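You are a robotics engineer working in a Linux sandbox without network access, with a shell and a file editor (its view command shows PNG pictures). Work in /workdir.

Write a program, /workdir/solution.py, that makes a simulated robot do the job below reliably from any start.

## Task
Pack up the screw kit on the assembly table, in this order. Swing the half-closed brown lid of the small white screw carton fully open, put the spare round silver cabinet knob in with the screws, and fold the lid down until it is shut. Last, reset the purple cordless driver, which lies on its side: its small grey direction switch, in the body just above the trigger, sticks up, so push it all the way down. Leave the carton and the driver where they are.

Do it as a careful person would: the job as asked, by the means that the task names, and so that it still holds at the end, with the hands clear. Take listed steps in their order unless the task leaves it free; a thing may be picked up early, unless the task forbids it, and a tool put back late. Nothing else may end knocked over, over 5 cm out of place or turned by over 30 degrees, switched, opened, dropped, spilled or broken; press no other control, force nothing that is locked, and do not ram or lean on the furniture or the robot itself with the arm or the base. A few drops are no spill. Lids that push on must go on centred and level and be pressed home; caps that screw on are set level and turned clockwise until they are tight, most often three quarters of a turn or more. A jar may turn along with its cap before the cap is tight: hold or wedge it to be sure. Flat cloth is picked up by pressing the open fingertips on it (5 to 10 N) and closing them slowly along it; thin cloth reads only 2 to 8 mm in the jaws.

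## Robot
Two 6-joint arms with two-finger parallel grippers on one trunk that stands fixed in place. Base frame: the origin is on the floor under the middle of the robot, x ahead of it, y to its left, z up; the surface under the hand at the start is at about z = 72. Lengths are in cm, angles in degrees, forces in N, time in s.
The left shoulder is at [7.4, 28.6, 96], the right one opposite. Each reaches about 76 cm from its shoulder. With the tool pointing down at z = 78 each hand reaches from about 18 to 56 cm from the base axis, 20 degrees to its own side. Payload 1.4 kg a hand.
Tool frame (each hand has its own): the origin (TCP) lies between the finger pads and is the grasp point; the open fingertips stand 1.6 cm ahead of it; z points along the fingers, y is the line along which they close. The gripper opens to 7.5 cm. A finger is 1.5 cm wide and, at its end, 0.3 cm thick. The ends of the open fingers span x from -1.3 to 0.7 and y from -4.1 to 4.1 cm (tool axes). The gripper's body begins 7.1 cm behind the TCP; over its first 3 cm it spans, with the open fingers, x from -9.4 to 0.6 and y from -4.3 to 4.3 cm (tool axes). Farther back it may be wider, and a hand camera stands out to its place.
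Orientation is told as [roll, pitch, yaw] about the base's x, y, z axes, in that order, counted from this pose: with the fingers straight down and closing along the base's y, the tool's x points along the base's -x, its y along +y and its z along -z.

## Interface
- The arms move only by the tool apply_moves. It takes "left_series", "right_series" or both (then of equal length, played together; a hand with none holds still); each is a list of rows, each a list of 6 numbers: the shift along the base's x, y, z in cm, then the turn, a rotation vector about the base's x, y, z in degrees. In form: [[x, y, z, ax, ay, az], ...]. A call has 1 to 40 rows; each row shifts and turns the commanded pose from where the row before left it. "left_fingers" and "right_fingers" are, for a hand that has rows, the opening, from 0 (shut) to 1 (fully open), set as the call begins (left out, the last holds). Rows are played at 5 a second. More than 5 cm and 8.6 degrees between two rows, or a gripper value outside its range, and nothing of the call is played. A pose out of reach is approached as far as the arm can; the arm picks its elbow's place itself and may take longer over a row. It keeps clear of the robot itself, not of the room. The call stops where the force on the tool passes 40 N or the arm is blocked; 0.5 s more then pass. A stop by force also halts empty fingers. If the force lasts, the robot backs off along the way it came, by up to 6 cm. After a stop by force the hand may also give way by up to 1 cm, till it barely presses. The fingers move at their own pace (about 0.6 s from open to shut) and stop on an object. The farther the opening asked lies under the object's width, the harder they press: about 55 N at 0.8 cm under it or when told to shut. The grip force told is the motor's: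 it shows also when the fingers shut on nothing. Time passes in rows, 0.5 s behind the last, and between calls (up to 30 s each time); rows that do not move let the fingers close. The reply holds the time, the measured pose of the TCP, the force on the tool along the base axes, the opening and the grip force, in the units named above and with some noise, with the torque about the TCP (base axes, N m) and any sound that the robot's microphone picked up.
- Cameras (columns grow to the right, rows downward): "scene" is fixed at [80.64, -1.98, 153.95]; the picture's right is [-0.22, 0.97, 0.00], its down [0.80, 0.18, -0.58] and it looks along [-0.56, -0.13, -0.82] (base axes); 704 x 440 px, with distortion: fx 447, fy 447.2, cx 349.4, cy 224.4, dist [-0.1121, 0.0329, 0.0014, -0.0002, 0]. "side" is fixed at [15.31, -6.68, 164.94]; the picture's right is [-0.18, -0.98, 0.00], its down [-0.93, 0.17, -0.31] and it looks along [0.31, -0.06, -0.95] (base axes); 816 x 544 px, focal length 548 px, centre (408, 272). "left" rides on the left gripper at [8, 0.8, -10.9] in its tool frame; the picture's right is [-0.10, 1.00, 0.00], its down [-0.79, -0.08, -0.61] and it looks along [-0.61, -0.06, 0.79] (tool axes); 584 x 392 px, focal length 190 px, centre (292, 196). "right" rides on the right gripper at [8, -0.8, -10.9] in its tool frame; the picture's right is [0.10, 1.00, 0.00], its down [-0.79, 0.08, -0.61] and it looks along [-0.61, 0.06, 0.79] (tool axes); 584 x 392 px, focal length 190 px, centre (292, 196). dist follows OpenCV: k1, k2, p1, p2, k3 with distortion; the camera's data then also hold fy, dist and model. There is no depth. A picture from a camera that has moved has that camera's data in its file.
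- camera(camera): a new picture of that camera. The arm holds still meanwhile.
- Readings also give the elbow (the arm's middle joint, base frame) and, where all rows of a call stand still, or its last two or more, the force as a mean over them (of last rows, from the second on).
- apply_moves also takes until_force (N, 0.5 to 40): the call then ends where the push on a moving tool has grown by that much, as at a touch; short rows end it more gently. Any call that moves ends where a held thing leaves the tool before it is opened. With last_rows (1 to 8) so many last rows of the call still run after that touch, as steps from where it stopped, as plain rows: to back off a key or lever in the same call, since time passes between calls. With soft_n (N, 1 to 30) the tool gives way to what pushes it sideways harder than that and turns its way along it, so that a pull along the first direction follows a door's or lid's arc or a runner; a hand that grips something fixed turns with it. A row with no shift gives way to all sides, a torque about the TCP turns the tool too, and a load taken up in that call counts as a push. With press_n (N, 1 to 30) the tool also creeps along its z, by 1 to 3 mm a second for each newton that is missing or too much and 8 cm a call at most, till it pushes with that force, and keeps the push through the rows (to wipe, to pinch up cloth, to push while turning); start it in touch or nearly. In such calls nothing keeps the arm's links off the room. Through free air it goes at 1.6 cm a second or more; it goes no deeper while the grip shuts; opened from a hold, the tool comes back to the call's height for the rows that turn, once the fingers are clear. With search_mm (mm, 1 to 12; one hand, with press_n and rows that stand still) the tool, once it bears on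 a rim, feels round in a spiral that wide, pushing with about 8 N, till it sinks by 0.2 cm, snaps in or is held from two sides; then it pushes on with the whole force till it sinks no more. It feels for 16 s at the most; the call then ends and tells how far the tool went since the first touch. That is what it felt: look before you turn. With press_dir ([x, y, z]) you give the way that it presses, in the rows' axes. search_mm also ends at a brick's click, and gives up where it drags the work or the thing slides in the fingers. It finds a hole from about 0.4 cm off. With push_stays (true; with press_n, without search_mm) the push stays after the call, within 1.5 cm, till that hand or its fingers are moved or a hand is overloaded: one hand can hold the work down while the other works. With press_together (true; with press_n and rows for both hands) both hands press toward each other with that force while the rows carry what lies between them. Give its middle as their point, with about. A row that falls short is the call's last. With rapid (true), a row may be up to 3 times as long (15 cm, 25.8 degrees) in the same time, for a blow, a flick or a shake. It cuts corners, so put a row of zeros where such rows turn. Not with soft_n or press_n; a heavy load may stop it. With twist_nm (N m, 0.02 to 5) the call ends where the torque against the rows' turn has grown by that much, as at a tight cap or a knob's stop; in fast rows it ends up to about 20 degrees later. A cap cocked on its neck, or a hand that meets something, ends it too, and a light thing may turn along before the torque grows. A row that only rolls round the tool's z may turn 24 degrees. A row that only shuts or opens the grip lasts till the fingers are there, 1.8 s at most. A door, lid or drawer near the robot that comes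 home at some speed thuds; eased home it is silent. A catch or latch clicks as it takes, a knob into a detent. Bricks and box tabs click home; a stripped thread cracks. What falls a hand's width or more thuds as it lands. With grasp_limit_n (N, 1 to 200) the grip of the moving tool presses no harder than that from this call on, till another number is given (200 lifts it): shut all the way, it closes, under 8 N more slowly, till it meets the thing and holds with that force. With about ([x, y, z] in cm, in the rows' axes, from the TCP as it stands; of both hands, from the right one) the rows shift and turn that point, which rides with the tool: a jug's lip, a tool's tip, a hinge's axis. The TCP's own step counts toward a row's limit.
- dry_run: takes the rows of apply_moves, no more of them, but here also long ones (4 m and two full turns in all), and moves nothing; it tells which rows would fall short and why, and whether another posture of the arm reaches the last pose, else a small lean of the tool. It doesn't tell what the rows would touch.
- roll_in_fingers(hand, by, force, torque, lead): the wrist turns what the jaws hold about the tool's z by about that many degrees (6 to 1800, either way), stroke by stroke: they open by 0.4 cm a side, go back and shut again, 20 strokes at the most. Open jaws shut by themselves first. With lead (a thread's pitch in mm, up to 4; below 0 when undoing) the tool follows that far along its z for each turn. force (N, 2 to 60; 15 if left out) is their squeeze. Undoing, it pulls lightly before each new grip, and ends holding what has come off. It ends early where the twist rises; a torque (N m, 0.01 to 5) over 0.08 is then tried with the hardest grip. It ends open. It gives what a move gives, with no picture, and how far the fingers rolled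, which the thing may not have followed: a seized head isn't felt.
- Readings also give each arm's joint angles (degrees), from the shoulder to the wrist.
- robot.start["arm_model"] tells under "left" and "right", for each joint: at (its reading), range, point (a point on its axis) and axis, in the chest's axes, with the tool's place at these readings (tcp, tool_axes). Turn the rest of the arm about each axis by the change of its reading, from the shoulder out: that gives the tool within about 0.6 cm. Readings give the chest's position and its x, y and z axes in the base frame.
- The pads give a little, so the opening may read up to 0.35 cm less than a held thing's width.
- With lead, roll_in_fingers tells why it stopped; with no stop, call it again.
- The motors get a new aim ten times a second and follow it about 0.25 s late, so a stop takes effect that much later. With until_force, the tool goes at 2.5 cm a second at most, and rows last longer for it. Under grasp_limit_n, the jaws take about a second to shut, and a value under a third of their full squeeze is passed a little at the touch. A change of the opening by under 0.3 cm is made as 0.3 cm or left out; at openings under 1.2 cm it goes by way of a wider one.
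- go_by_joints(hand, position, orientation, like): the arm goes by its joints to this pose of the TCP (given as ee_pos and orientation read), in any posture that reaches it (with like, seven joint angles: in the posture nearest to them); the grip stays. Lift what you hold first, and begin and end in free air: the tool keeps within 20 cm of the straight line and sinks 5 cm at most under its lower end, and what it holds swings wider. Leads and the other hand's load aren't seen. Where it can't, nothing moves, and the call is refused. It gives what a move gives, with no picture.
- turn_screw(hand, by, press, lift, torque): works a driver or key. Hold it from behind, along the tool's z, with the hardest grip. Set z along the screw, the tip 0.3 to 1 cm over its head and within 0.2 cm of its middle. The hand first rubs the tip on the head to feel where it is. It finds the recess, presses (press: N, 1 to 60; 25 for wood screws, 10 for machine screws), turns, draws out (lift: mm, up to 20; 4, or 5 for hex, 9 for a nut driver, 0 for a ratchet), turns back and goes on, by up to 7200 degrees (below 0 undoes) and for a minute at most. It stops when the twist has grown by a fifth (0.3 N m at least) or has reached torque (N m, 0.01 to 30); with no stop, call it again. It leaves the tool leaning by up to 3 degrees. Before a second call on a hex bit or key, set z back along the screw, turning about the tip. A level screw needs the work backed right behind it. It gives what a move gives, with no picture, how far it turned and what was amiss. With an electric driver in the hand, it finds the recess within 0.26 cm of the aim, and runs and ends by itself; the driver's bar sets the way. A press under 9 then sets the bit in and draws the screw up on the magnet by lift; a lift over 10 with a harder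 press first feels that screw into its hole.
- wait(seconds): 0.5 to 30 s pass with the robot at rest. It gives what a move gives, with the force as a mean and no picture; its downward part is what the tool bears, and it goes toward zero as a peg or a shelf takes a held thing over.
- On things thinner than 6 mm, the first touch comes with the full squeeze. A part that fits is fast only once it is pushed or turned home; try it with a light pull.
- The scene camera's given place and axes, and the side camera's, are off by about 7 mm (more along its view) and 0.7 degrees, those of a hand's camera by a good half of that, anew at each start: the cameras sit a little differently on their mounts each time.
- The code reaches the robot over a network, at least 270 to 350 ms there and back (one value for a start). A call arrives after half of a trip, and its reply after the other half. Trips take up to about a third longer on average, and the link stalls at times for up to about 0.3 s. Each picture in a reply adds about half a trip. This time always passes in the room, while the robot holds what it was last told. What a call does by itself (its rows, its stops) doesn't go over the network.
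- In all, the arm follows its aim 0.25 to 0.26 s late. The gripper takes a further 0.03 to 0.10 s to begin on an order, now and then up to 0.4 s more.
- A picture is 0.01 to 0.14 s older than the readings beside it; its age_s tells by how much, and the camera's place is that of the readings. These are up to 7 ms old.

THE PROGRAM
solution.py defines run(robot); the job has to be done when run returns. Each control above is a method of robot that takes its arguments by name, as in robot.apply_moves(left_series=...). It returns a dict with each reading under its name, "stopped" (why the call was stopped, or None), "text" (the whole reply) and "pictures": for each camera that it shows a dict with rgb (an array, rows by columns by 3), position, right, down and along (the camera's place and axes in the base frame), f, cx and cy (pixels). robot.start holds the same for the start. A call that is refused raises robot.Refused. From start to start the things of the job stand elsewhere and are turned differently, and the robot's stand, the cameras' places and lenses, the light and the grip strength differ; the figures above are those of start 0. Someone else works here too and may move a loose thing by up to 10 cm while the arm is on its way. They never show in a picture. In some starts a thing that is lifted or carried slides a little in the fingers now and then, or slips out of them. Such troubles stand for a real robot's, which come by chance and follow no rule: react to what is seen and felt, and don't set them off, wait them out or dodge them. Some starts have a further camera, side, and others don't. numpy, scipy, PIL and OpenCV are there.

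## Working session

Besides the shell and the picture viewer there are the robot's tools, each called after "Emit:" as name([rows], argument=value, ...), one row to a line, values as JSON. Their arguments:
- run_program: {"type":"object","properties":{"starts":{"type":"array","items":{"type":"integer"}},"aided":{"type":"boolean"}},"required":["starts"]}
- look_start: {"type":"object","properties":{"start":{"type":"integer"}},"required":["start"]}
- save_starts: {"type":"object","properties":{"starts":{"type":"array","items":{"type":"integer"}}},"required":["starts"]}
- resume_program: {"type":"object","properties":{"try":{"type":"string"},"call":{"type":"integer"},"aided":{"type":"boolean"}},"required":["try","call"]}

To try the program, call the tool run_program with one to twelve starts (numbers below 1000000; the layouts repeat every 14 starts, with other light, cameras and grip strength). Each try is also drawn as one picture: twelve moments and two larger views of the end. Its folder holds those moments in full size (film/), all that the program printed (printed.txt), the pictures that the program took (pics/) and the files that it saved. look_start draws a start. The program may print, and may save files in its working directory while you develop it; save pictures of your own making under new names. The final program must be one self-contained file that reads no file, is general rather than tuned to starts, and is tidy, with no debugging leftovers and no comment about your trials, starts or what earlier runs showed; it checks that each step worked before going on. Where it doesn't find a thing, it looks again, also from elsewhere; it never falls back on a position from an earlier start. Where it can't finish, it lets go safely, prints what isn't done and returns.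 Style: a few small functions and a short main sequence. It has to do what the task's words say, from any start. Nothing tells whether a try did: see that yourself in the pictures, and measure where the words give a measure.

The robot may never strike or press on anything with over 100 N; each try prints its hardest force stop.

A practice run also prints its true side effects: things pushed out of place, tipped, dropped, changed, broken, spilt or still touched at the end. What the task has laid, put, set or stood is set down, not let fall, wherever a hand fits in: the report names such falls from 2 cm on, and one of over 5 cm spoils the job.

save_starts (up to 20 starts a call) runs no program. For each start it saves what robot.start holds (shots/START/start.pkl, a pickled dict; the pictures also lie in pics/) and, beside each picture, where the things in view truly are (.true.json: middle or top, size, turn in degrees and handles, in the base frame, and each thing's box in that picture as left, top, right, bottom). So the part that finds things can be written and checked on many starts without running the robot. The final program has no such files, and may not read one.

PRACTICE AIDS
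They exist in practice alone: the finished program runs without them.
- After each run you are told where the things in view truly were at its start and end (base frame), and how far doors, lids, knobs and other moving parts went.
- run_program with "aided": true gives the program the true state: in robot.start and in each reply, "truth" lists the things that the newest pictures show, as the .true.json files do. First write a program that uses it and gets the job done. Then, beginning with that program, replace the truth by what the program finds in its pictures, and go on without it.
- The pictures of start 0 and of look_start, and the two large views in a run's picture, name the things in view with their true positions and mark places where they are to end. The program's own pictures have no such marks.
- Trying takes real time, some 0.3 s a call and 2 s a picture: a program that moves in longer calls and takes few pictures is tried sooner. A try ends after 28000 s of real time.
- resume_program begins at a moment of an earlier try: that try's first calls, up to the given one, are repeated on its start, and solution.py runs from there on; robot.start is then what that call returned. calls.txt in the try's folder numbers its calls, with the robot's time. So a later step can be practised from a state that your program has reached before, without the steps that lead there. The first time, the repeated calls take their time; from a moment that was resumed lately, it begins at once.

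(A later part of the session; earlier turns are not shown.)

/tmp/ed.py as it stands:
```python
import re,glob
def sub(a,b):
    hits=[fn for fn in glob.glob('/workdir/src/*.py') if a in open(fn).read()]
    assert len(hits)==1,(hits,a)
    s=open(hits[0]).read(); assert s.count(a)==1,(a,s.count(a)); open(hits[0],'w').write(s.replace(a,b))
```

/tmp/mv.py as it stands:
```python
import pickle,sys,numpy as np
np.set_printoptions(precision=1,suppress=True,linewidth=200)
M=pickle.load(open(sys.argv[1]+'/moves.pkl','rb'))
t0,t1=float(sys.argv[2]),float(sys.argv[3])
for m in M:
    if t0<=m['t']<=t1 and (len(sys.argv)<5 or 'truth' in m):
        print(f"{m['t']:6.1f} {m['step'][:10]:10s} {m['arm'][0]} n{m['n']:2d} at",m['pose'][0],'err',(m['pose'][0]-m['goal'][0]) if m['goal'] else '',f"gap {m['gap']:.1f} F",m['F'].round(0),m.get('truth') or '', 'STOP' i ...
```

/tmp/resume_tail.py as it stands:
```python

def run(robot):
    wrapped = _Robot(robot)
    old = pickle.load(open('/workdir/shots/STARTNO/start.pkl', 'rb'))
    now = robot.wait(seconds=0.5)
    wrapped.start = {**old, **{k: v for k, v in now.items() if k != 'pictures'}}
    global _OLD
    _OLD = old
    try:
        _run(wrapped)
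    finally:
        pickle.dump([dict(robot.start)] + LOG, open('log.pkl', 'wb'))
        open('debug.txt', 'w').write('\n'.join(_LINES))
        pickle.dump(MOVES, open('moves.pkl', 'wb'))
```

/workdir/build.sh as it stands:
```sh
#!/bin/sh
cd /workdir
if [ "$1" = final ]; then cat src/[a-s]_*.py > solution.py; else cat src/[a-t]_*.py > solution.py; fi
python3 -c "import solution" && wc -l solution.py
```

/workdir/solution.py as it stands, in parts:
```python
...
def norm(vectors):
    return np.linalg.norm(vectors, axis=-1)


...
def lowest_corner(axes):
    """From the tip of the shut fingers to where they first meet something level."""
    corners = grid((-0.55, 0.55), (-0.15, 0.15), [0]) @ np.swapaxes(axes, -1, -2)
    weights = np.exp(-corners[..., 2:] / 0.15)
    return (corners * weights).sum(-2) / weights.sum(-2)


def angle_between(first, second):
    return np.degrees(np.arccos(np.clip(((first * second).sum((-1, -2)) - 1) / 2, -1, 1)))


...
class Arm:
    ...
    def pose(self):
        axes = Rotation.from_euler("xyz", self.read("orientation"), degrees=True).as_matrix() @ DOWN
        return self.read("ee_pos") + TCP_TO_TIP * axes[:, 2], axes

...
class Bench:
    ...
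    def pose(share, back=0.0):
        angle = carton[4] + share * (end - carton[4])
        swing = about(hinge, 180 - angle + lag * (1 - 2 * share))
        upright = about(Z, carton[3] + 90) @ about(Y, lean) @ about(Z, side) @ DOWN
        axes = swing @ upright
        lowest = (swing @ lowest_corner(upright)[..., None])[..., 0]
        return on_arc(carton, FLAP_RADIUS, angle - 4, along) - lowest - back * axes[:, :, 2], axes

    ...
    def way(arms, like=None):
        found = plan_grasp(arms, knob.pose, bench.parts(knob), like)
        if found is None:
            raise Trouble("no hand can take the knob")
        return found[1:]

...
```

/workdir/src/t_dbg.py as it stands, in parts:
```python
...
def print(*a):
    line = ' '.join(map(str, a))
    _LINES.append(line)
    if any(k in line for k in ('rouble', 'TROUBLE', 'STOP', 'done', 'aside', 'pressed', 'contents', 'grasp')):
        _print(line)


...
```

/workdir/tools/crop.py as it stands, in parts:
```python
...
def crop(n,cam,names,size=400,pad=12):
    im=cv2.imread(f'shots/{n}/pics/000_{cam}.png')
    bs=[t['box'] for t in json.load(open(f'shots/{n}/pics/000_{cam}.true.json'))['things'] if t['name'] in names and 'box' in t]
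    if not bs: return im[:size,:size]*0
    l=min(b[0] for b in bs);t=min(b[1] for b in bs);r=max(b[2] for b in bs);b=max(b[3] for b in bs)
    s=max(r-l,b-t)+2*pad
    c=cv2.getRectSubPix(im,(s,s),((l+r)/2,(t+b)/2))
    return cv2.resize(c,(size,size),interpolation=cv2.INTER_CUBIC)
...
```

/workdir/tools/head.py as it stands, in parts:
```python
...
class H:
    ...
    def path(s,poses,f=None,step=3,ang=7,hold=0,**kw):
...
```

Emit:
resume_program(try="046_start247", call=27, aided=true)

```text
start 247: the program ran to its end; ended at 442 s after 82 calls; force stops 0; side effects: none; picture: runs/049_start247/film.png
truly, at the start (base frame, cm): carton lid middle [55.8, 2.9, 83.1], turned to 39.8 degrees (shut 0.0, open 170.0); cabinet knob middle [66.5, 9.6, 73.3], turned 90.0 degrees; open screw carton middle [55.9, 2.1, 75.7], turned 95.0 degrees; cordless driver direction switch middle [62.2, -16.0, 75.5], slid to 0.8 (shut 0.0, open 0.8); carcass screw middle [51.7, 0.4, 72.8], turned 101.0 degrees; carcass screw middle [53.9, 1.1, 72.8], turned 96.0 degrees; carcass screw middle [55.6, 3.4, 72.8], turned 93.0 degrees; battery pack middle [59.0, -29.7, 75.7], turned -18.0 degrees; cordless driver middle [63.5, -19.2, 75.2], turned -18.0 degrees; carcass screw middle [58.1, 1.3, 72.8], turned 100.0 degrees; cordless driver trigger middle [64.4, -18.3, 75.1], slid to -0.0 (shut 0.0, open 0.8); carcass screw middle [60.2, 3.4, 72.8], turned 102.0 degrees
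truly, at the end (base frame, cm): carton lid middle [54.8, 12.4, 80.6], turned to 170.0 degrees (shut 0.0, open 170.0); cabinet knob middle [72.1, -0.3, 73.3], turned 46.0 degrees; open screw carton middle [55.9, 2.1, 75.7], turned 96.0 degrees; cordless driver direction switch middle [62.2, -16.0, 75.5], slid to 0.8 (shut 0.0, open 0.8)
truly, parts that move: carton lid turns from 0 (shut) to 170 (open) degrees: 39.8 at the start, 39.8 to 170 on the way, 170 at the end; cordless driver direction switch slides from 0 (shut) to 8 (open) mm: 8 at the start, 8 to 8 on the way, 8 at the end; cordless driver trigger slides from 0 (shut) to 8 (open) mm: -0 at the start, -0 to -0 on the way, -0 at the end; cordless driver chuck turns from 0 (shut) to 360 (open) degrees: -0 at the start, -0 to -0 on the way, -0 at the end; battery release button turns from 0 (shut) to 10 (open) degrees: -0 at the start, -0 to -0 on the way, -0 at the end
Trouble: the knob does not stay in its place.
Trouble: no hand can take the knob.
   grasp right gap 4.2 bank 0.60 slant 61 [ 17.  88.  20.  13.  21. -31.]
Trouble: the knob is not in the fingers.
Trouble: no hand can take the knob.
Trouble: no hand can take the knob.
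Trouble: no hand can take the knob.
Trouble: no hand can take the knob.
Trouble: no hand can take the knob.
Not done: put the knob in, shut the lid, reset the switch.
```

```bash
cd /workdir; cut -c1-150 runs/049_start247/debug.txt | sed -n 8,62p; python3 /tmp/mv.py runs/049_start247 130 330 | grep pick | tail -12; ls runs/049_start247/pics | grep right.png | tr '\n' ' '
```

```text
pack_knob 130.4
pick_knob 130.4
  #4 right knob [70.9 -1.  71.8 -1.8 -0. ] c0.55 e0.86 err [-0.4 -0.1 -0.2 -1.8 -0. ]
  #5 right knob [70.9 -1.3 72.  -1.6 -0. ] c0.51 e0.93 err [-0.4 -0.4 -0.  -1.6 -0. ]
  #6 right knob [71.4 -0.9 72.  -4.1  0. ] c0.52 e0.93 err [ 0.1  0.  -0.  -4.1  0. ]
  #7 right knob NOT SEEN []
  #8 scene carton [ 55.6   1.9  72.6 275.8 170. ] c0.55 e0.94 err [-0.3 -0.2  0.6 -0.2 -0. ]
  #8 scene driver [ 61.9 -15.8  72.  342.6   0.8] c0.83 e0.90 err [-0.3  0.2  0.   0.6 -0. ]
  #8 scene knob [70.3 -0.8 72.   4.1 -0. ] c0.76 e0.86 err [-1.   0.1  0.   4.1 -0. ]
  #9 right knob NOT SEEN []
  #10 scene carton [ 55.6   1.9  72.6 275.8 170. ] c0.56 e0.93 err [-0.3 -0.2  0.6 -0.2 -0. ]
  #10 scene driver [ 61.8 -15.8  72.  342.6   0.8] c0.83 e0.88 err [-0.4  0.2  0.   0.6 -0. ]
  #10 scene knob [70.4 -0.8 72.   4.2 -0. ] c0.76 e0.86 err [-0.9  0.1 -0.   4.2 -0. ]
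  #11 right knob NOT SEEN []
  #12 scene carton [ 55.6   1.9  72.6 275.8 170. ] c0.55 e0.92 err [-0.3 -0.2  0.6 -0.2 -0. ]
  #12 scene driver [ 61.9 -15.8  72.  342.5   0.8] c0.83 e0.89 err [-0.3  0.2  0.   0.5 -0. ]
  #12 scene knob [70.4 -0.8 72.   4.3 -0. ] c0.77 e0.86 err [-0.9  0.1 -0.   4.3 -0. ]
Trouble: the knob does not stay in its place.
let_go 227.3
  #13 scene carton [ 55.6   2.   72.6 275.8 169.5] c0.56 e0.91 err [-0.3 -0.1  0.6 -0.2 -0.5]
  #13 scene driver [ 61.9 -15.9  72.  342.5   0.8] c0.83 e0.89 err [-0.3  0.1  0.   0.5 -0. ]
  #14 left carton [ 57.    0.3  73.  279.8 172.4] c0.71 e0.65 err [ 1.1 -1.8  1.   3.8  2.4]
pack_knob 237.7
pick_knob 237.7
Trouble: no hand can take the knob.
let_go 237.7
  #15 scene carton [ 55.7   1.7  72.6 276.  169.7] c0.55 e0.93 err [-0.2 -0.4  0.6  0.  -0.3]
  #15 scene driver [ 61.9 -15.8  72.  342.6   0.8] c0.83 e0.90 err [-0.3  0.2  0.   0.6 -0. ]
  #16 left carton [ 56.3   1.5  73.4 278.5 170.3] c0.58 e0.85 err [ 0.4 -0.6  1.4  2.5  0.3]
pack_knob 259.6
pick_knob 259.6
  #17 right knob [70.8 -1.1 72.   4.4 -0. ] c0.53 e0.89 err [-0.5 -0.2 -0.   4.4 -0. ]
   grasp right gap 4.2 bank 0.60 slant 61 [ 17.  88.  20.  13.  21. -31.]
   hold 0.00
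Trouble: the knob is not in the fingers.
let_go 296.2
  #18 scene carton [ 55.6   1.9  72.6 275.9 169.7] c0.56 e0.94 err [-0.3 -0.2  0.6 -0.1 -0.3]
  #18 scene driver [ 61.9 -15.8  72.1 342.6   0.8] c0.83 e0.89 err [-0.3  0.2  0.1  0.6 -0. ]
  #19 left carton [ 56.3   1.6  72.  279.1 164.5] c0.78 e0.85 err [ 0.4 -0.5 -0.   3.1 -5.5]
pack_knob 321.2
pick_knob 321.2
  #20 right knob [71.8 -0.3 71.9  4.3 -0. ] c0.53 e0.80 err [-0.3  0.  -0.1  4.3 -0. ]
Trouble: no hand can take the knob.
let_go 346.6
  #21 scene carton [ 55.7   2.   72.6 275.8 169. ] c0.55 e0.91 err [-0.2 -0.1  0.6 -0.2 -1. ]
  #21 scene driver [ 61.8 -15.8  72.  342.6   0.8] c0.83 e0.89 err [-0.4  0.2  0.   0.6 -0. ]
  #22 left carton [ 56.5   2.3  72.5 279.1 168.2] c0.53 e0.91 err [ 0.6  0.2  0.5  3.1 -1.8]
pack_knob 369.4
pick_knob 369.4
Trouble: no hand can take the knob.
let_go 369.4
  #23 scene carton [ 55.7   2.   72.6 275.8 169.3] c0.55 e0.93 err [-0.2 -0.1  0.6 -0.2 -0.7]
  #23 scene driver [ 61.8 -15.8  72.  342.6   0.8] c0.83 e0.89 err [-0.4  0.2  0.   0.6 -0. ]
  #24 left carton [ 56.2   0.6  72.9 279.6 171.1] c0.52 e0.79 err [ 0.3 -1.5  0.9  3.6  1.1]
pack_knob 389.0
 156.2 pick_knob  r n18 at [70.8 -0.6 81.8] err [0.7 0.2 2.8] gap 4.2 F [-4. -3.  2.]  
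 169.9 pick_knob  r n50 at [ 10.1 -54.8  97.1] err [-0.2 -0.2 -1.2] gap 7.5 F [ 2. -2.  1.]  
 185.1 pick_knob  r n49 at [69.  -0.9 79.7] err [-0.1 -0.   0.6] gap 4.2 F [-5. -2.  2.]  
 198.6 pick_knob  r n48 at [ 10.5 -54.6  97.7] err [ 0.2 -0.  -0.6] gap 7.5 F [ 2. -1.  0.]  
 213.8 pick_knob  r n49 at [68.9 -0.9 79.5] err [-0.3  0.   0.4] gap 4.2 F [-6. -3.  1.]  
 227.3 pick_knob  r n48 at [ 10.5 -54.5  97.8] err [ 0.2  0.  -0.4] gap 7.5 F [ 1. -1.  2.]  
 274.4 pick_knob  l n28 at [10.8 54.5 98.3] err [ 0.5 -0.   0. ] gap 7.5 F [0. 3. 2.]  
 286.9 pick_knob  r n51 at [69.1 -1.6 79.6] err [-0.1  0.   0.6] gap 4.2 F [-6. -2.  3.]  
 290.4 pick_knob  r n 4 at [70.3 -1.  76.4] err [ 0.1  0.2 -0. ] gap 4.2 F [-7. -2.  2.]  
 292.0 pick_knob  r n 3 at [70.9 -0.7 74.2] err [ 0.1 -0.   0.3] gap 4.2 F [-7. -2.  3.]  
 293.3 pick_knob  r n 1 at [70.9 -0.7 73.8] err [ 0.  -0.  -0.1] gap 4.2 F [-9. -2.  3.]  
 296.2 pick_knob  r n 0 at [70.9 -0.6 73.6] err  gap 0.0 F [-0.  0.  1.]  
046_right.png 059_right.png 063_right.png 065_right.png 067_right.png 070_right.png 078_right.png 086_right.png 103_right.png 120_right.png 
```

```bash
cd /workdir/runs/049_start247/pics; python3 - <<'E'
from PIL import Image, ImageDraw
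names=['063_right','067_right','070_right','078_right','103_right','120_right']
W=Image.new('RGB',(1500,800))
for i,n in enumerate(names):
    im=Image.open(n+'.png'); w,h=im.size
    c=im.crop((w//2-125,70,w//2+125,270)).resize((500,400),Image.LANCZOS); ImageDraw.Draw(c).text((3,3),n,fill='red'); W.paste(c,((i%3)*500,(i//3)*400))
W.save('/workdir/view/b247.png')
E
cd /workdir; python3 /tmp/mv.py runs/049_start247 130 157
```

```text
 130.4 sweep_lid  r n 7 at [52.1 -2.4 88.5] err [-0.1 -0.   0.2] gap 7.5 F [ 6.  2. -1.]  
 140.6 pick_knob  r n19 at [69.2 -1.8 80.4] err [ 0.1 -0.2  1.4] gap 4.2 F [-8. -3.  2.]  
 144.3 pick_knob  r n 3 at [69.5 -1.5 78.5] err [-0.1  0.3 -0.2] gap 4.2 F [-6. -1.  2.]  
 147.6 pick_knob  r n 3 at [69.2 -2.3 77. ] err [-0.4 -0.3 -2. ] gap 4.2 F [ 2. -0. -2.]  
 156.2 pick_knob  r n18 at [70.8 -0.6 81.8] err [0.7 0.2 2.8] gap 4.2 F [-4. -3.  2.]  
```

View /workdir/view/b247.png

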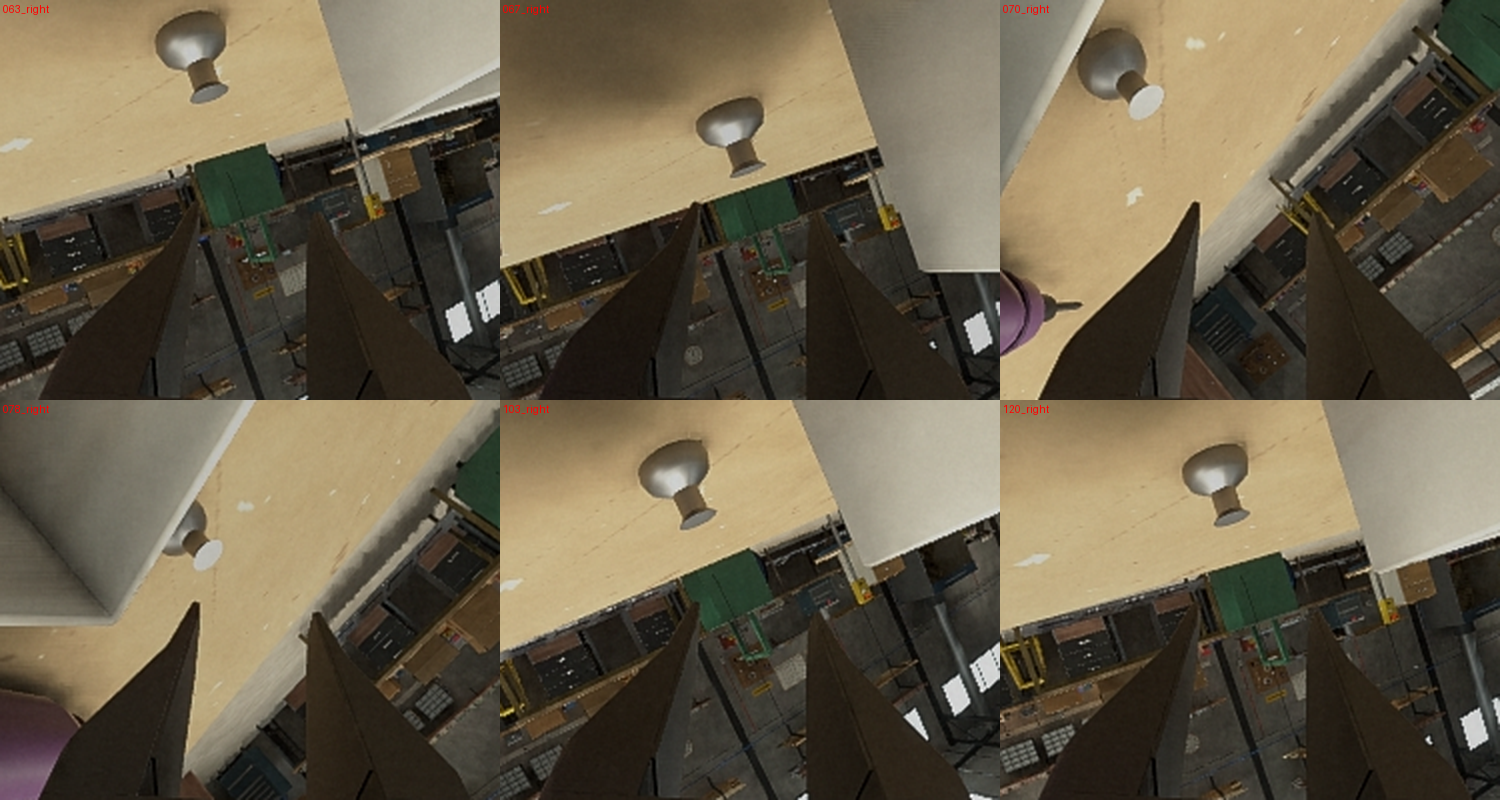

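```bash
cd /tmp; python3 - <<'E'
from ed import sub
sub('''# The fingers' gap, how steep the line between them may be, how far they reach past the knob's middle,
# how far back and up they hover, the step between attitudes, and how much of the hand's margin is given up.
Grasp = namedtuple("Grasp", "gap bank depth back up step squeeze")
GRASPS = [Grasp(5.2, 0.4, 1.0, 5, 0, 10, 0), Grasp(4.2, 0.72, 0.5, 2, 4, 5, -0.3),
          Grasp(4.2, 0.72, 0.5, 2, 4, 5, 0.2), Grasp(4.2, 0.72, 0.5, 2, 4, 5, 0.7)]
''','''# The fingers' gap, how steep the line between them may be, how far back and up they hover, the step between
# attitudes, and how much is given up of the margins for the arm's reach and for the hand's size.
Grasp = namedtuple("Grasp", "gap bank back up step stretch squeeze")
GRASPS = [Grasp(5.2, 0.4, 5, 0, 10, 0, 0)] + [Grasp(4.2, 0.72, 1, 7, 5, 0.7, room) for room in (-0.3, 0.2, 0.7)]
''')
sub('''        tips = spot + axes @ [0.35, 0, grasp.depth] * [1, 1, 0] - lowest_corner(axes) * Z
''','''        tips = spot + axes @ [0.35, 0, 1 - grasp.stretch] * [1, 1, 0] - lowest_corner(axes) * Z
''')
sub('''        if way:
            return way[0] - 10 * rank, *way[1:], grasp.gap
''','''        if way:
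            poses = [(tip + 1.4 * grasp.stretch * axes[:, 2] * [1, 1, 0], axes) for tip, axes in way[2]]
            return way[0] - 10 * rank, way[1], poses, grasp.gap
''')
sub("shift, swing = norm(poses[0][0] - arm.pose[0]), angle_between(poses[0][1], axes)","shift, swing = norm((poses[0][0] - arm.pose[0])[:2]), angle_between(poses[0][1], axes)")
E
cd /workdir; ./build.sh; sed s/STARTNO/247/ /tmp/resume_tail.py >> solution.py
```

```text
1612 solution.py
```

Emit:
resume_program(try="046_start247", call=27, aided=true)

```text
start 247: the program ran to its end; ended at 870 s after 169 calls; force stops 0; side effects: stray knob was dropped, not set down; cabinet knob was let fall 15 cm into its place; picture: runs/050_start247/film.png
truly, at the start (base frame, cm): carton lid middle [55.8, 2.9, 83.1], turned to 39.8 degrees (shut 0.0, open 170.0); cabinet knob middle [66.5, 9.6, 73.3], turned 90.0 degrees; open screw carton middle [55.9, 2.1, 75.7], turned 95.0 degrees; cordless driver direction switch middle [62.2, -16.0, 75.5], slid to 0.8 (shut 0.0, open 0.8); carcass screw middle [51.7, 0.4, 72.8], turned 101.0 degrees; carcass screw middle [53.9, 1.1, 72.8], turned 96.0 degrees; carcass screw middle [55.6, 3.4, 72.8], turned 93.0 degrees; battery pack middle [59.0, -29.7, 75.7], turned -18.0 degrees; cordless driver middle [63.5, -19.2, 75.2], turned -18.0 degrees; carcass screw middle [58.1, 1.3, 72.8], turned 100.0 degrees; cordless driver trigger middle [64.4, -18.3, 75.1], slid to -0.0 (shut 0.0, open 0.8); carcass screw middle [60.2, 3.4, 72.8], turned 102.0 degrees
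truly, at the end (base frame, cm): carton lid middle [54.9, 12.4, 80.6], turned to 170.0 degrees (shut 0.0, open 170.0); cabinet knob middle [62.3, -8.3, 73.2], turned -143.0 degrees; open screw carton middle [55.8, 2.1, 75.7], turned 95.0 degrees; cordless driver direction switch middle [62.2, -16.0, 75.5], slid to 0.8 (shut 0.0, open 0.8)
truly, parts that move: carton lid turns from 0 (shut) to 170 (open) degrees: 39.8 at the start, 39.8 to 170 on the way, 170 at the end; cordless driver direction switch slides from 0 (shut) to 8 (open) mm: 8 at the start, 8 to 8 on the way, 8 at the end; cordless driver trigger slides from 0 (shut) to 8 (open) mm: -0 at the start, -0 to -0 on the way, -0 at the end; cordless driver chuck turns from 0 (shut) to 360 (open) degrees: -0 at the start, -0 to -0 on the way, -0 at the end; battery release button turns from 0 (shut) to 10 (open) degrees: -0 at the start, -0 to -0 on the way, -0 at the end
   grasp right gap 4.2 bank 0.71 slant 55 [ 21.  92.   8.  25.   3. -58.]
Trouble: the right hand does not get to its place.
   grasp right gap 4.2 bank 0.50 slant 56 [ 19.  89.  13.  24.  14. -27.]
  STOP right stopped in row 10 (right hand): the held thing left the tool; the commanded pose is now the measured one | []
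Trouble: the right hand was held up on its way.
   contents 0.40
   contents 0.40
Trouble: the knob is gone from its place.
   contents 0.40
   contents 0.40
Trouble: no hand can take the knob.
Trouble: no hand can take the knob.
Trouble: no hand can take the knob.
Trouble: no hand can take the knob.
Trouble: no hand can take the knob.
Not done: put the knob in, shut the lid, reset the switch.
```

```bash
cd /workdir; cut -c1-150 runs/050_start247/debug.txt | sed -n 8,75p | grep -v "scene driver"; python3 /tmp/mv.py runs/050_start247 130 250 | grep -v "n[2-5][0-9] " | head -40
```

```text
pack_knob 129.6
pick_knob 129.6
  #4 right knob [71.6 -0.7 72.1  4.4 -0. ] c0.70 e0.86 err [ 0.3  0.2  0.1  4.4 -0. ]
   grasp right gap 4.2 bank 0.71 slant 55 [ 21.  92.   8.  25.   3. -58.]
Trouble: the right hand does not get to its place.
let_go 149.1
  #5 scene carton [ 54.6   2.5  71.6 275.8  80.4] c0.60 e0.77 err [ -1.2   0.4  -0.4   0.8 -89.6]
  #6 left carton [ 56.    1.2  72.7 277.7 167. ] c0.74 e0.80 err [ 0.2 -0.9  0.7  2.7 -3. ]
  #7 left carton [ 56.3   2.2  73.6 278.6 168.1] c0.52 e0.88 err [ 0.5  0.1  1.6  3.6 -1.9]
pack_knob 179.2
pick_knob 179.2
  #8 right knob [70.3 -1.7 71.7  0.   0. ] c0.69 e0.77 err [ 0.4  0.4 -0.3  0.   0. ]
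   grasp right gap 4.2 bank 0.50 slant 56 [ 19.  89.  13.  24.  14. -27.]
   hold 1.46
   hold 1.45
  STOP right stopped in row 10 (right hand): the held thing left the tool; the commanded pose is now the measured one | []
Trouble: the right hand was held up on its way.
let_go 221.8
  #9 scene carton [ 55.6   2.1  72.6 275.3 169.6] c0.55 e0.92 err [-0.2 -0.   0.6  0.3 -0.4]
  #10 left carton [ 55.7   0.9  72.7 278.2 169. ] c0.60 e0.89 err [-0.1 -1.2  0.7  3.2 -1. ]
pack_knob 243.1
knob_packed 243.1
  #11 left carton [ 56.4   1.1  72.8 278.5 169. ] c0.85 e0.78 err [ 0.6 -1.   0.8  3.5 -1. ]
   contents 0.40
  #12 right carton [ 56.2   2.   71.8 273.3 169. ] c0.65 e0.98 err [ 0.4 -0.1 -0.2 -1.7 -1. ]
   contents 0.40
  #13 scene carton [ 55.5   2.2  72.5 275.2 169. ] c0.55 e0.91 err [-0.3  0.1  0.5  0.2 -1. ]
  #13 scene knob [ 74.6  21.1  72.1  -0.1 180. ] c0.70 e0.55 err [12.3 29.4  1.4 -0.1 73. ]
pick_knob 273.6
  #14 left knob NOT SEEN []
  #15 scene carton [ 55.4   2.5  72.4 275.2 169. ] c0.55 e0.90 err [-0.4  0.4  0.4  0.2 -1. ]
  #15 scene knob [ 74.6  21.1  72.1   2.  180. ] c0.70 e0.55 err [12.3 29.4  1.4  2.  73. ]
  #16 left knob NOT SEEN []
  #17 scene carton [ 55.4   2.4  72.5 275.1 169. ] c0.55 e0.90 err [-0.4  0.3  0.5  0.1 -1. ]
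  #17 scene knob [ 74.6  21.   72.1   2.  180. ] c0.74 e0.53 err [12.3 29.3  1.4  2.  73. ]
  #18 left knob NOT SEEN []
  #19 scene carton [ 55.4   2.3  72.5 275.1 169. ] c0.55 e0.88 err [-0.4  0.2  0.5  0.1 -1. ]
  #19 scene knob NOT SEEN []
  #20 side carton [ 56.6   3.3  71.4 275.1 169. ] c0.85 e0.86 err [ 0.8  1.2 -0.6  0.1 -1. ]
  #20 side driver [ 61.6 -15.9  72.5 341.8   0.8] c0.85 e0.91 err [-0.6  0.1  0.5 -0.2 -0. ]
  #20 side knob NOT SEEN []
  #21 right carton [ 57.    0.8  70.9 273.3 169. ] c0.70 e0.88 err [ 1.2 -1.3 -1.1 -1.7 -1. ]
  #21 right driver [ 62.  -16.8  72.1 339.9   0.8] c0.48 e0.91 err [-0.2 -0.8  0.1 -2.1 -0. ]
  #21 right knob NOT SEEN []
  #22 left carton [ 55.5   0.8  72.3 278.1 169. ] c0.59 e0.88 err [-0.3 -1.3  0.3  3.1 -1. ]
  #22 left driver NOT SEEN []
  #22 left knob NOT SEEN []
  #23 right carton NOT SEEN []
  #23 right driver [ 62.3 -16.2  71.9 339.7   0.8] c0.59 e0.88 err [ 0.1 -0.2 -0.1 -2.3 -0. ]
  #23 right knob NOT SEEN []
  #24 left carton [ 56.5   1.4  73.  278.2 169. ] c0.70 e0.92 err [ 0.7 -0.7  1.   3.2 -1. ]
  #24 left driver NOT SEEN []
  #24 left knob NOT SEEN []
  #25 right carton NOT SEEN []
  #25 right driver NOT SEEN []
  #25 right knob NOT SEEN []
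  #26 left carton [ 54.9   1.4  71.6 278.4 169. ] c0.42 e0.71 err [-0.9 -0.7 -0.4  3.4 -1. ]
  #26 left driver NOT SEEN []
  #26 left knob NOT SEEN []
  #27 left carton [ 54.8   1.4  72.2 278.5 169. ] c0.65 e0.85 err [-1.  -0.7  0.2  3.5 -1. ]
  #27 left driver [ 61.2 -17.   73.  345.3   0.8] c0.50 e0.84 err [-1.  -1.   1.   3.3 -0. ]
  #27 left knob NOT SEEN []
 138.1 pick_knob  r n 9 at [70.4 -0.7 82.7] err [ 0.2 -0.2  1.3] gap 4.2 F [-12.  -4.   1.]  
 141.5 pick_knob  r n 6 at [71.7 -0.3 77.4] err [-0.3 -0.1 -0.3] gap 4.2 F [-8. -4.  2.]  
 142.7 pick_knob  r n 1 at [72.2 -0.2 78. ] err [0.2 0.  0.3] gap 4.2 F [-4. -2.  2.]  
 143.9 pick_knob  r n 1 at [71.9 -0.3 77.1] err [-0.1 -0.1 -0.6] gap 4.2 F [ 2.  2. -0.]  
 145.7 pick_knob  r n 4 at [73.2  0.3 76.6] err [0.8 0.3 2.7] gap 4.2 F [-4. -2.  4.]  
 147.5 pick_knob  r n 3 at [73.6  0.5 76.5] err [1.3 0.6 2.6] gap 4.2 F [-2. -3.  5.]  
 149.1 pick_knob  r n 3 at [73.7  0.5 76.4] err [1.3 0.6 2.5] gap 4.2 F [-2. -1.  7.]  
 150.8 let_go     r n 4 at [71.6 -0.2 76.6] err [-2.  -0.7 -5.8] gap 4.2 F [12.  5. -2.]  
 179.2 find       l n10 at [45.  10.9 94.2] err [-0.  -0.2 -0.8] gap 7.5 F [ 3. -1.  1.]  
 208.6 pick_knob  r n 5 at [70.7 -0.9 77.9] err [0.2 0.3 0.5] gap 4.2 F [-8. -2.  2.]  
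 209.9 pick_knob  r n 1 at [70.6 -1.  77.3] err [ 0.   0.2 -0.1] gap 4.2 F [3. 1. 1.]  
 211.7 pick_knob  r n 4 at [71.  -1.1 73.9] err [ 0.1 -0.1  0.2] gap 4.2 F [-2. -1.  2.]  
 212.9 pick_knob  r n 1 at [71.  -1.1 73.7] err [ 0.1 -0.1  0.1] gap 4.2 F [-1.  0.  2.]  
 215.7 pick_knob  r n 0 at [71.4 -1.  74. ] err  gap 1.5 F [-6. -2.  3.]  
 218.3 pick_knob  r n 9 at [69.2 -1.8 79.4] err [-1.  -0.3 -2.7] gap 1.4 F [14.  4. -3.]  
 246.8 knob_packe l n 6 at [52.7  7.  92.6] err [ 0.1  0.  -0.6] gap 7.5 F [-3. -0. -0.]  
```

View /workdir/runs/050_start247/film.png

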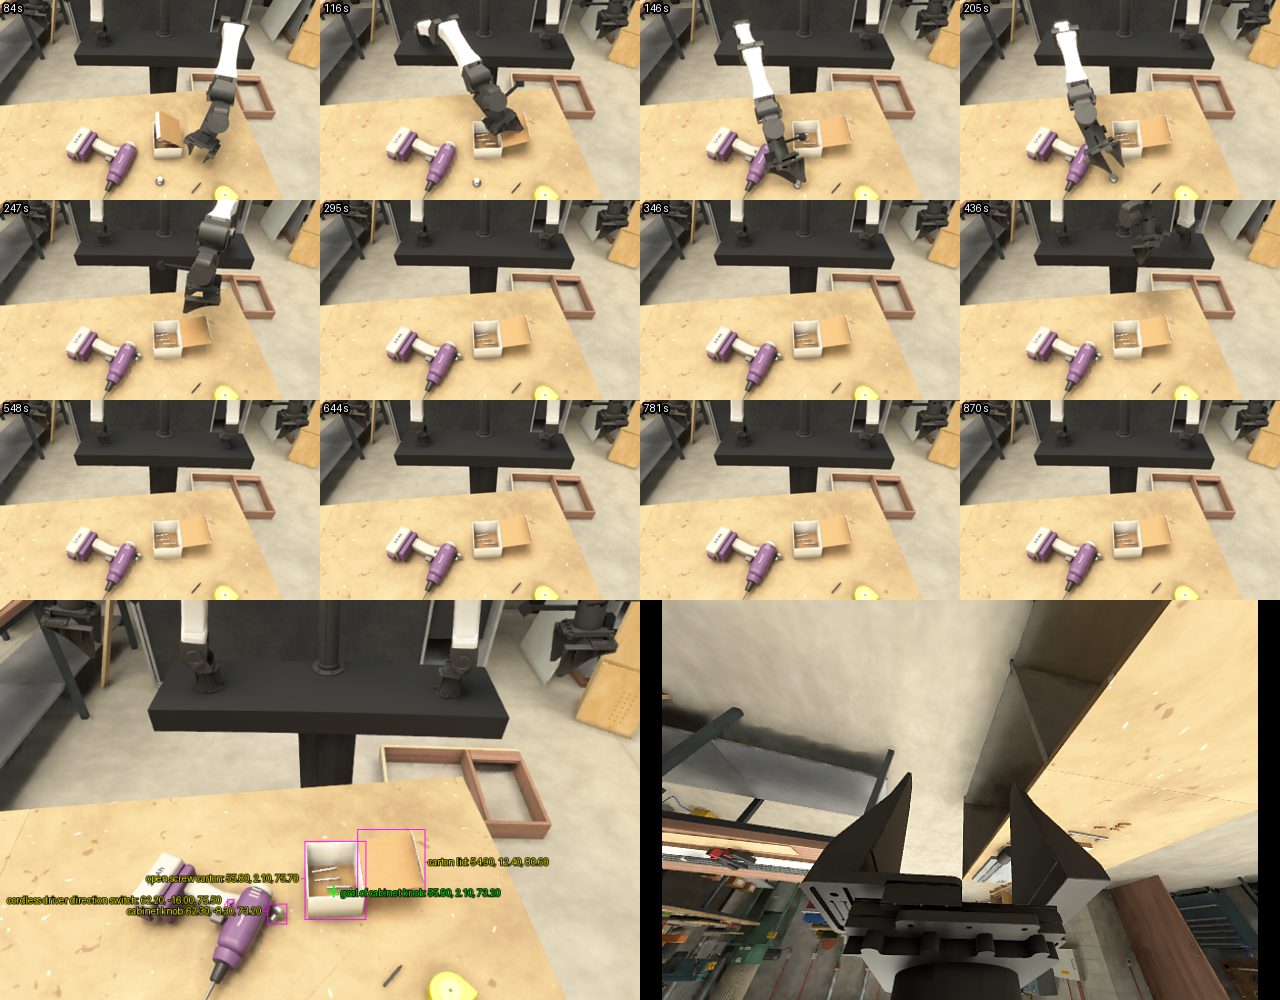

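```bash
cd /workdir; python3 - <<'E'
import glob,pickle,os,numpy as np
out=[]
for d in sorted(glob.glob('runs/03[5-6]*')+glob.glob('runs/04[12]*')+glob.glob('runs/050*')+glob.glob('runs/02[1-4]*')):
    if not os.path.exists(d+'/moves.pkl'): continue
    M=pickle.load(open(d+'/moves.pkl','rb'))
    for i,m in enumerate(M):
        if m['step']=='pick_knob' and m['n']==0 and m['gap']<3:
            a=m['pose'][1]; nxt=M[i+1:i+4]
            out.append(f"{d[5:8]}/{d.split('start')[1]} g{m['gap']:.2f} b{a[2,1]:.2f} s{np.degrees(np.arccos(-a[2,2])):.0f} >"+','.join(f"{n['gap']:.2f}{'!' if n['stopped'] else ''}" for n in nxt))
print('\n'.join('   '.join(out[i:i+3]) for i in range(0,len(out),3)))
E
cat /tmp/rp.py | head -30; cat /tmp/dl.py | head -30
```

```text
021/100 g1.68 b0.02 s23 >1.68,7.50,7.50   022/100 g1.66 b0.02 s23 >1.66,7.50,7.50   022/100 g1.68 b0.00 s0 >1.68,1.68,1.68
022/103 g1.64 b-0.06 s36 >1.64,7.51,7.49   022/108 g1.62 b0.13 s29 >1.62,7.50,7.50   022/108 g1.60 b0.08 s5 >1.60,1.60,1.60
022/11 g2.77 b0.01 s1 >1.64!,7.49,7.49   023/112 g1.63 b0.02 s22 >1.63,1.57!   023/115 g1.67 b0.02 s22 >1.67,1.64,6.01
023/115 g1.12 b0.00 s0 >1.12,1.12,5.98   023/124 g1.66 b-0.22 s32 >1.69,1.69,6.01   023/124 g2.91 b0.00 s0 >2.91,2.91,6.01
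023/124 g1.66 b0.01 s23 >1.66,1.66,6.03   023/124 g1.64 b-0.07 s26 >1.64,1.62,6.01   024/103 g1.66 b-0.02 s11 >1.66,1.66,1.66
024/103 g1.66 b-0.00 s0 >1.66,7.51,7.51   024/11 g1.68 b-0.00 s0 >1.68,7.49,7.49   024/11 g1.68 b-0.21 s32 >1.68,1.68,1.68
024/4 g1.59 b0.01 s41 >1.59,7.50,7.50   024/4 g1.62 b-0.14 s29 >0.00!,0.00,7.47   024/4 g1.62 b-0.05 s25 >1.62,0.00!,7.50
024/5 g1.62 b-0.06 s25 >1.62,7.50,7.46   024/5 g1.68 b-0.02 s21 >1.66,1.66,1.68   035/220 g1.62 b0.02 s22 >1.62,1.62,1.62
035/225 g1.65 b0.00 s55 >1.65,1.65,1.65   035/226 g1.57 b-0.02 s23 >1.57,1.60,1.60   035/227 g1.63 b-0.02 s22 >1.63,1.63,1.63
035/228 g1.64 b0.01 s0 >1.64,1.64,1.64   035/228 g1.66 b-0.01 s0 >1.66,1.66,1.66   035/229 g1.64 b-0.02 s12 >1.64,1.64,1.64
035/234 g1.65 b0.02 s23 >1.65,1.65,1.62   036/230 g1.65 b0.00 s40 >1.65,1.65,1.65   036/231 g1.64 b-0.05 s15 >1.64,1.64,1.64
036/232 g1.68 b-0.00 s30 >1.68,1.68,1.68   036/233 g2.87 b-0.36 s32 >2.87,2.87,2.79   036/233 g1.63 b-0.01 s1 >1.63,1.63,1.63
036/235 g1.62 b0.00 s0 >1.62,1.62,1.62   036/236 g1.60 b-0.06 s25 >1.60,1.60,1.60   036/237 g1.64 b-0.07 s25 >1.64,1.64,1.64
036/238 g1.61 b0.00 s0 >1.61,1.61,1.61   041/302 g1.64 b-0.14 s29 >1.64,1.62,1.62   041/316 g1.64 b-0.00 s30 >1.64,1.64,1.62
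041/321 g1.65 b-0.05 s25 >1.65,1.65,1.65   041/339 g1.61 b0.14 s29 >1.61,1.61,1.61   041/340 g1.68 b-0.00 s0 >1.68,1.68,1.68
041/340 g1.68 b0.00 s0 >1.68,1.68,1.68   041/342 g1.65 b0.00 s40 >1.65,1.65,1.65   041/347 g1.68 b-0.00 s0 >1.68,1.68,1.68
042/300 g1.66 b0.00 s41 >1.66,1.66,1.66   042/301 g1.65 b-0.02 s31 >1.65,1.63,1.63   042/310 g1.60 b0.11 s15 >1.60,1.60,1.60
042/319 g1.65 b0.00 s1 >1.65,1.65,1.65   042/337 g1.60 b-0.18 s56 >1.60,1.60,1.56   042/363 g1.64 b-0.07 s25 >1.64,1.64,1.64
042/369 g1.61 b-0.06 s36 >1.61,1.61,1.61   050/247 g1.46 b0.50 s57 >1.45,0.00!,7.50
"""Offline access to the pictures of any run (no log needed)."""
import sys,glob,json,os,pickle,numpy as np,cv2
sys.path.insert(0,'/workdir'); import solution as S
from scipy.spatial.transform import Rotation
np.set_printoptions(precision=2,suppress=True,linewidth=200)
MOUNT={'left':([8,0.8,-10.9],[[-0.10,1,0],[-0.79,-0.08,-0.61],[-0.61,-0.06,0.79]]),'right':([8,-0.8,-10.9],[[0.10,1,0],[-0.79,0.08,-0.61],[-0.61,0.06,0.79]])}
START=pickle.load(open(sorted(glob.glob('/workdir/shots/*/start.pkl'))[0],'rb'))
for n in MOUNT:
    p=START['pictures'][n]; ax=Rotation.from_euler('xyz',START[n+'_orientation'],degrees=True).as_matrix()@S.DOWN
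    MOUNT[n]=((np.array(p['position'])-START[n+'_ee_pos'])@ax,np.array([p['right'],p['down'],p['along']])@ax)
def pic(path):
    p=json.load(open(path[:-4]+'.json')); p['rgb']=cv2.imread(path)[...,::-1].copy(); return p
def reading(name,p,gap=7.5):
    at,loc=MOUNT[name]; ax=Rotation.from_matrix(np.array([p['right'],p['down'],p['along']]).T@loc).as_matrix()
    return {f'{name}_ee_pos':np.array(p['position'])-ax@at,f'{name}_orientation':Rotation.from_matrix(ax@S.DOWN).as_euler('xyz',degrees=True),f'{name}_finger_gap':gap}
class Fake:
    def __init__(s,d):
        s.d=d; s.start=dict(START); s.start['pictures']={}
        for n in ('scene','side','left','right'):
            if os.path.exists(f'{d}/pics/000_{n}.png'):
                s.start['pictures'][n]=pic(f'{d}/pics/000_{n}.png')
                if n in MOUNT: s.start.update(reading(n,s.start['pictures'][n]))
    def camera(s,camera): return {'pictures':{camera:s.p}}
def view(b,tag,gap=7.5):
    name=tag.split('_')[1]; p=b.robot.p=pic(f'{b.robot.d}/pics/{tag}.png')
    if name in MOUNT: b.hand_cameras[name].arm.reading=reading(name,p,gap)
    return name,b.view(name)
def draw(v,parts):
    im=v.rgb[...,::-1].copy()
    for p in parts: cv2.polylines(im,[cv2.convexHull(v.project(p.corners).astype(np.int32))],True,(0,0,255),1)
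from rp import *
class Rb:
    def camera(s,camera): return {'pictures':{camera:s.p}}
def bench(start,aug=None):
    r=Rb(); r.start=dict(start); r.start['pictures']={n:(aug(p,n) if aug else p) for n,p in start['pictures'].items()}; return S.Bench(r)
def vw(b,e,aug=None):
    name=e['name']; b.robot.p=aug(e['pic'],name) if aug else e['pic']
    if name in b.hand_cameras:
        hc=b.hand_cameras[name]; arm=hc.arm; tip,axes=e['pose']
        arm.reading={f'{name}_ee_pos':tip-1.6*axes[:,2],f'{name}_orientation':Rotation.from_matrix(axes@S.DOWN).as_euler('xyz',degrees=True),f'{name}_finger_gap':e['gap']}
        arm.held=np.zeros(3) if e['loaded'] else None; hc.twist=e['twist']; hc.learnt=e['wobble']<2.5
    return b.view(name)
def runs(pat='*'):
    for f in sorted(glob.glob(f'/tmp/ds/{pat}.pkl')): yield (os.path.basename(f)[:-4],*pickle.load(open(f,'rb')))
```

```bash
cd /workdir; ls; ls src; cat build.sh; wc -l src/*.py; ls runs | tail -20
```

```text
build.sh
final_v1.py
final_v2.py
pics
runs
shots
solution.py
src
start0
tools
view
a_geom.py
b_model.py
c_arm.py
d_see.py
e_eyes.py
f_things.py
g_bench.py
h_steps.py
t_dbg.py
#!/bin/sh
cd /workdir
if [ "$1" = final ]; then cat src/[a-s]_*.py > solution.py; else cat src/[a-t]_*.py > solution.py; fi
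python3 -c "import solution" && wc -l solution.py
   49 src/a_geom.py
  127 src/b_model.py
  223 src/c_arm.py
  215 src/d_see.py
   43 src/e_eyes.py
  148 src/f_things.py
  165 src/g_bench.py
  419 src/h_steps.py
  223 src/t_dbg.py
 1612 total
042_start369
043_start319
044_start319
045_start239
045_start240
045_start241
045_start242
045_start243
045_start244
045_start245
046_start246
046_start247
046_start248
046_start249
046_start250
046_start251
046_start252
048_start247
049_start247
050_start247
```

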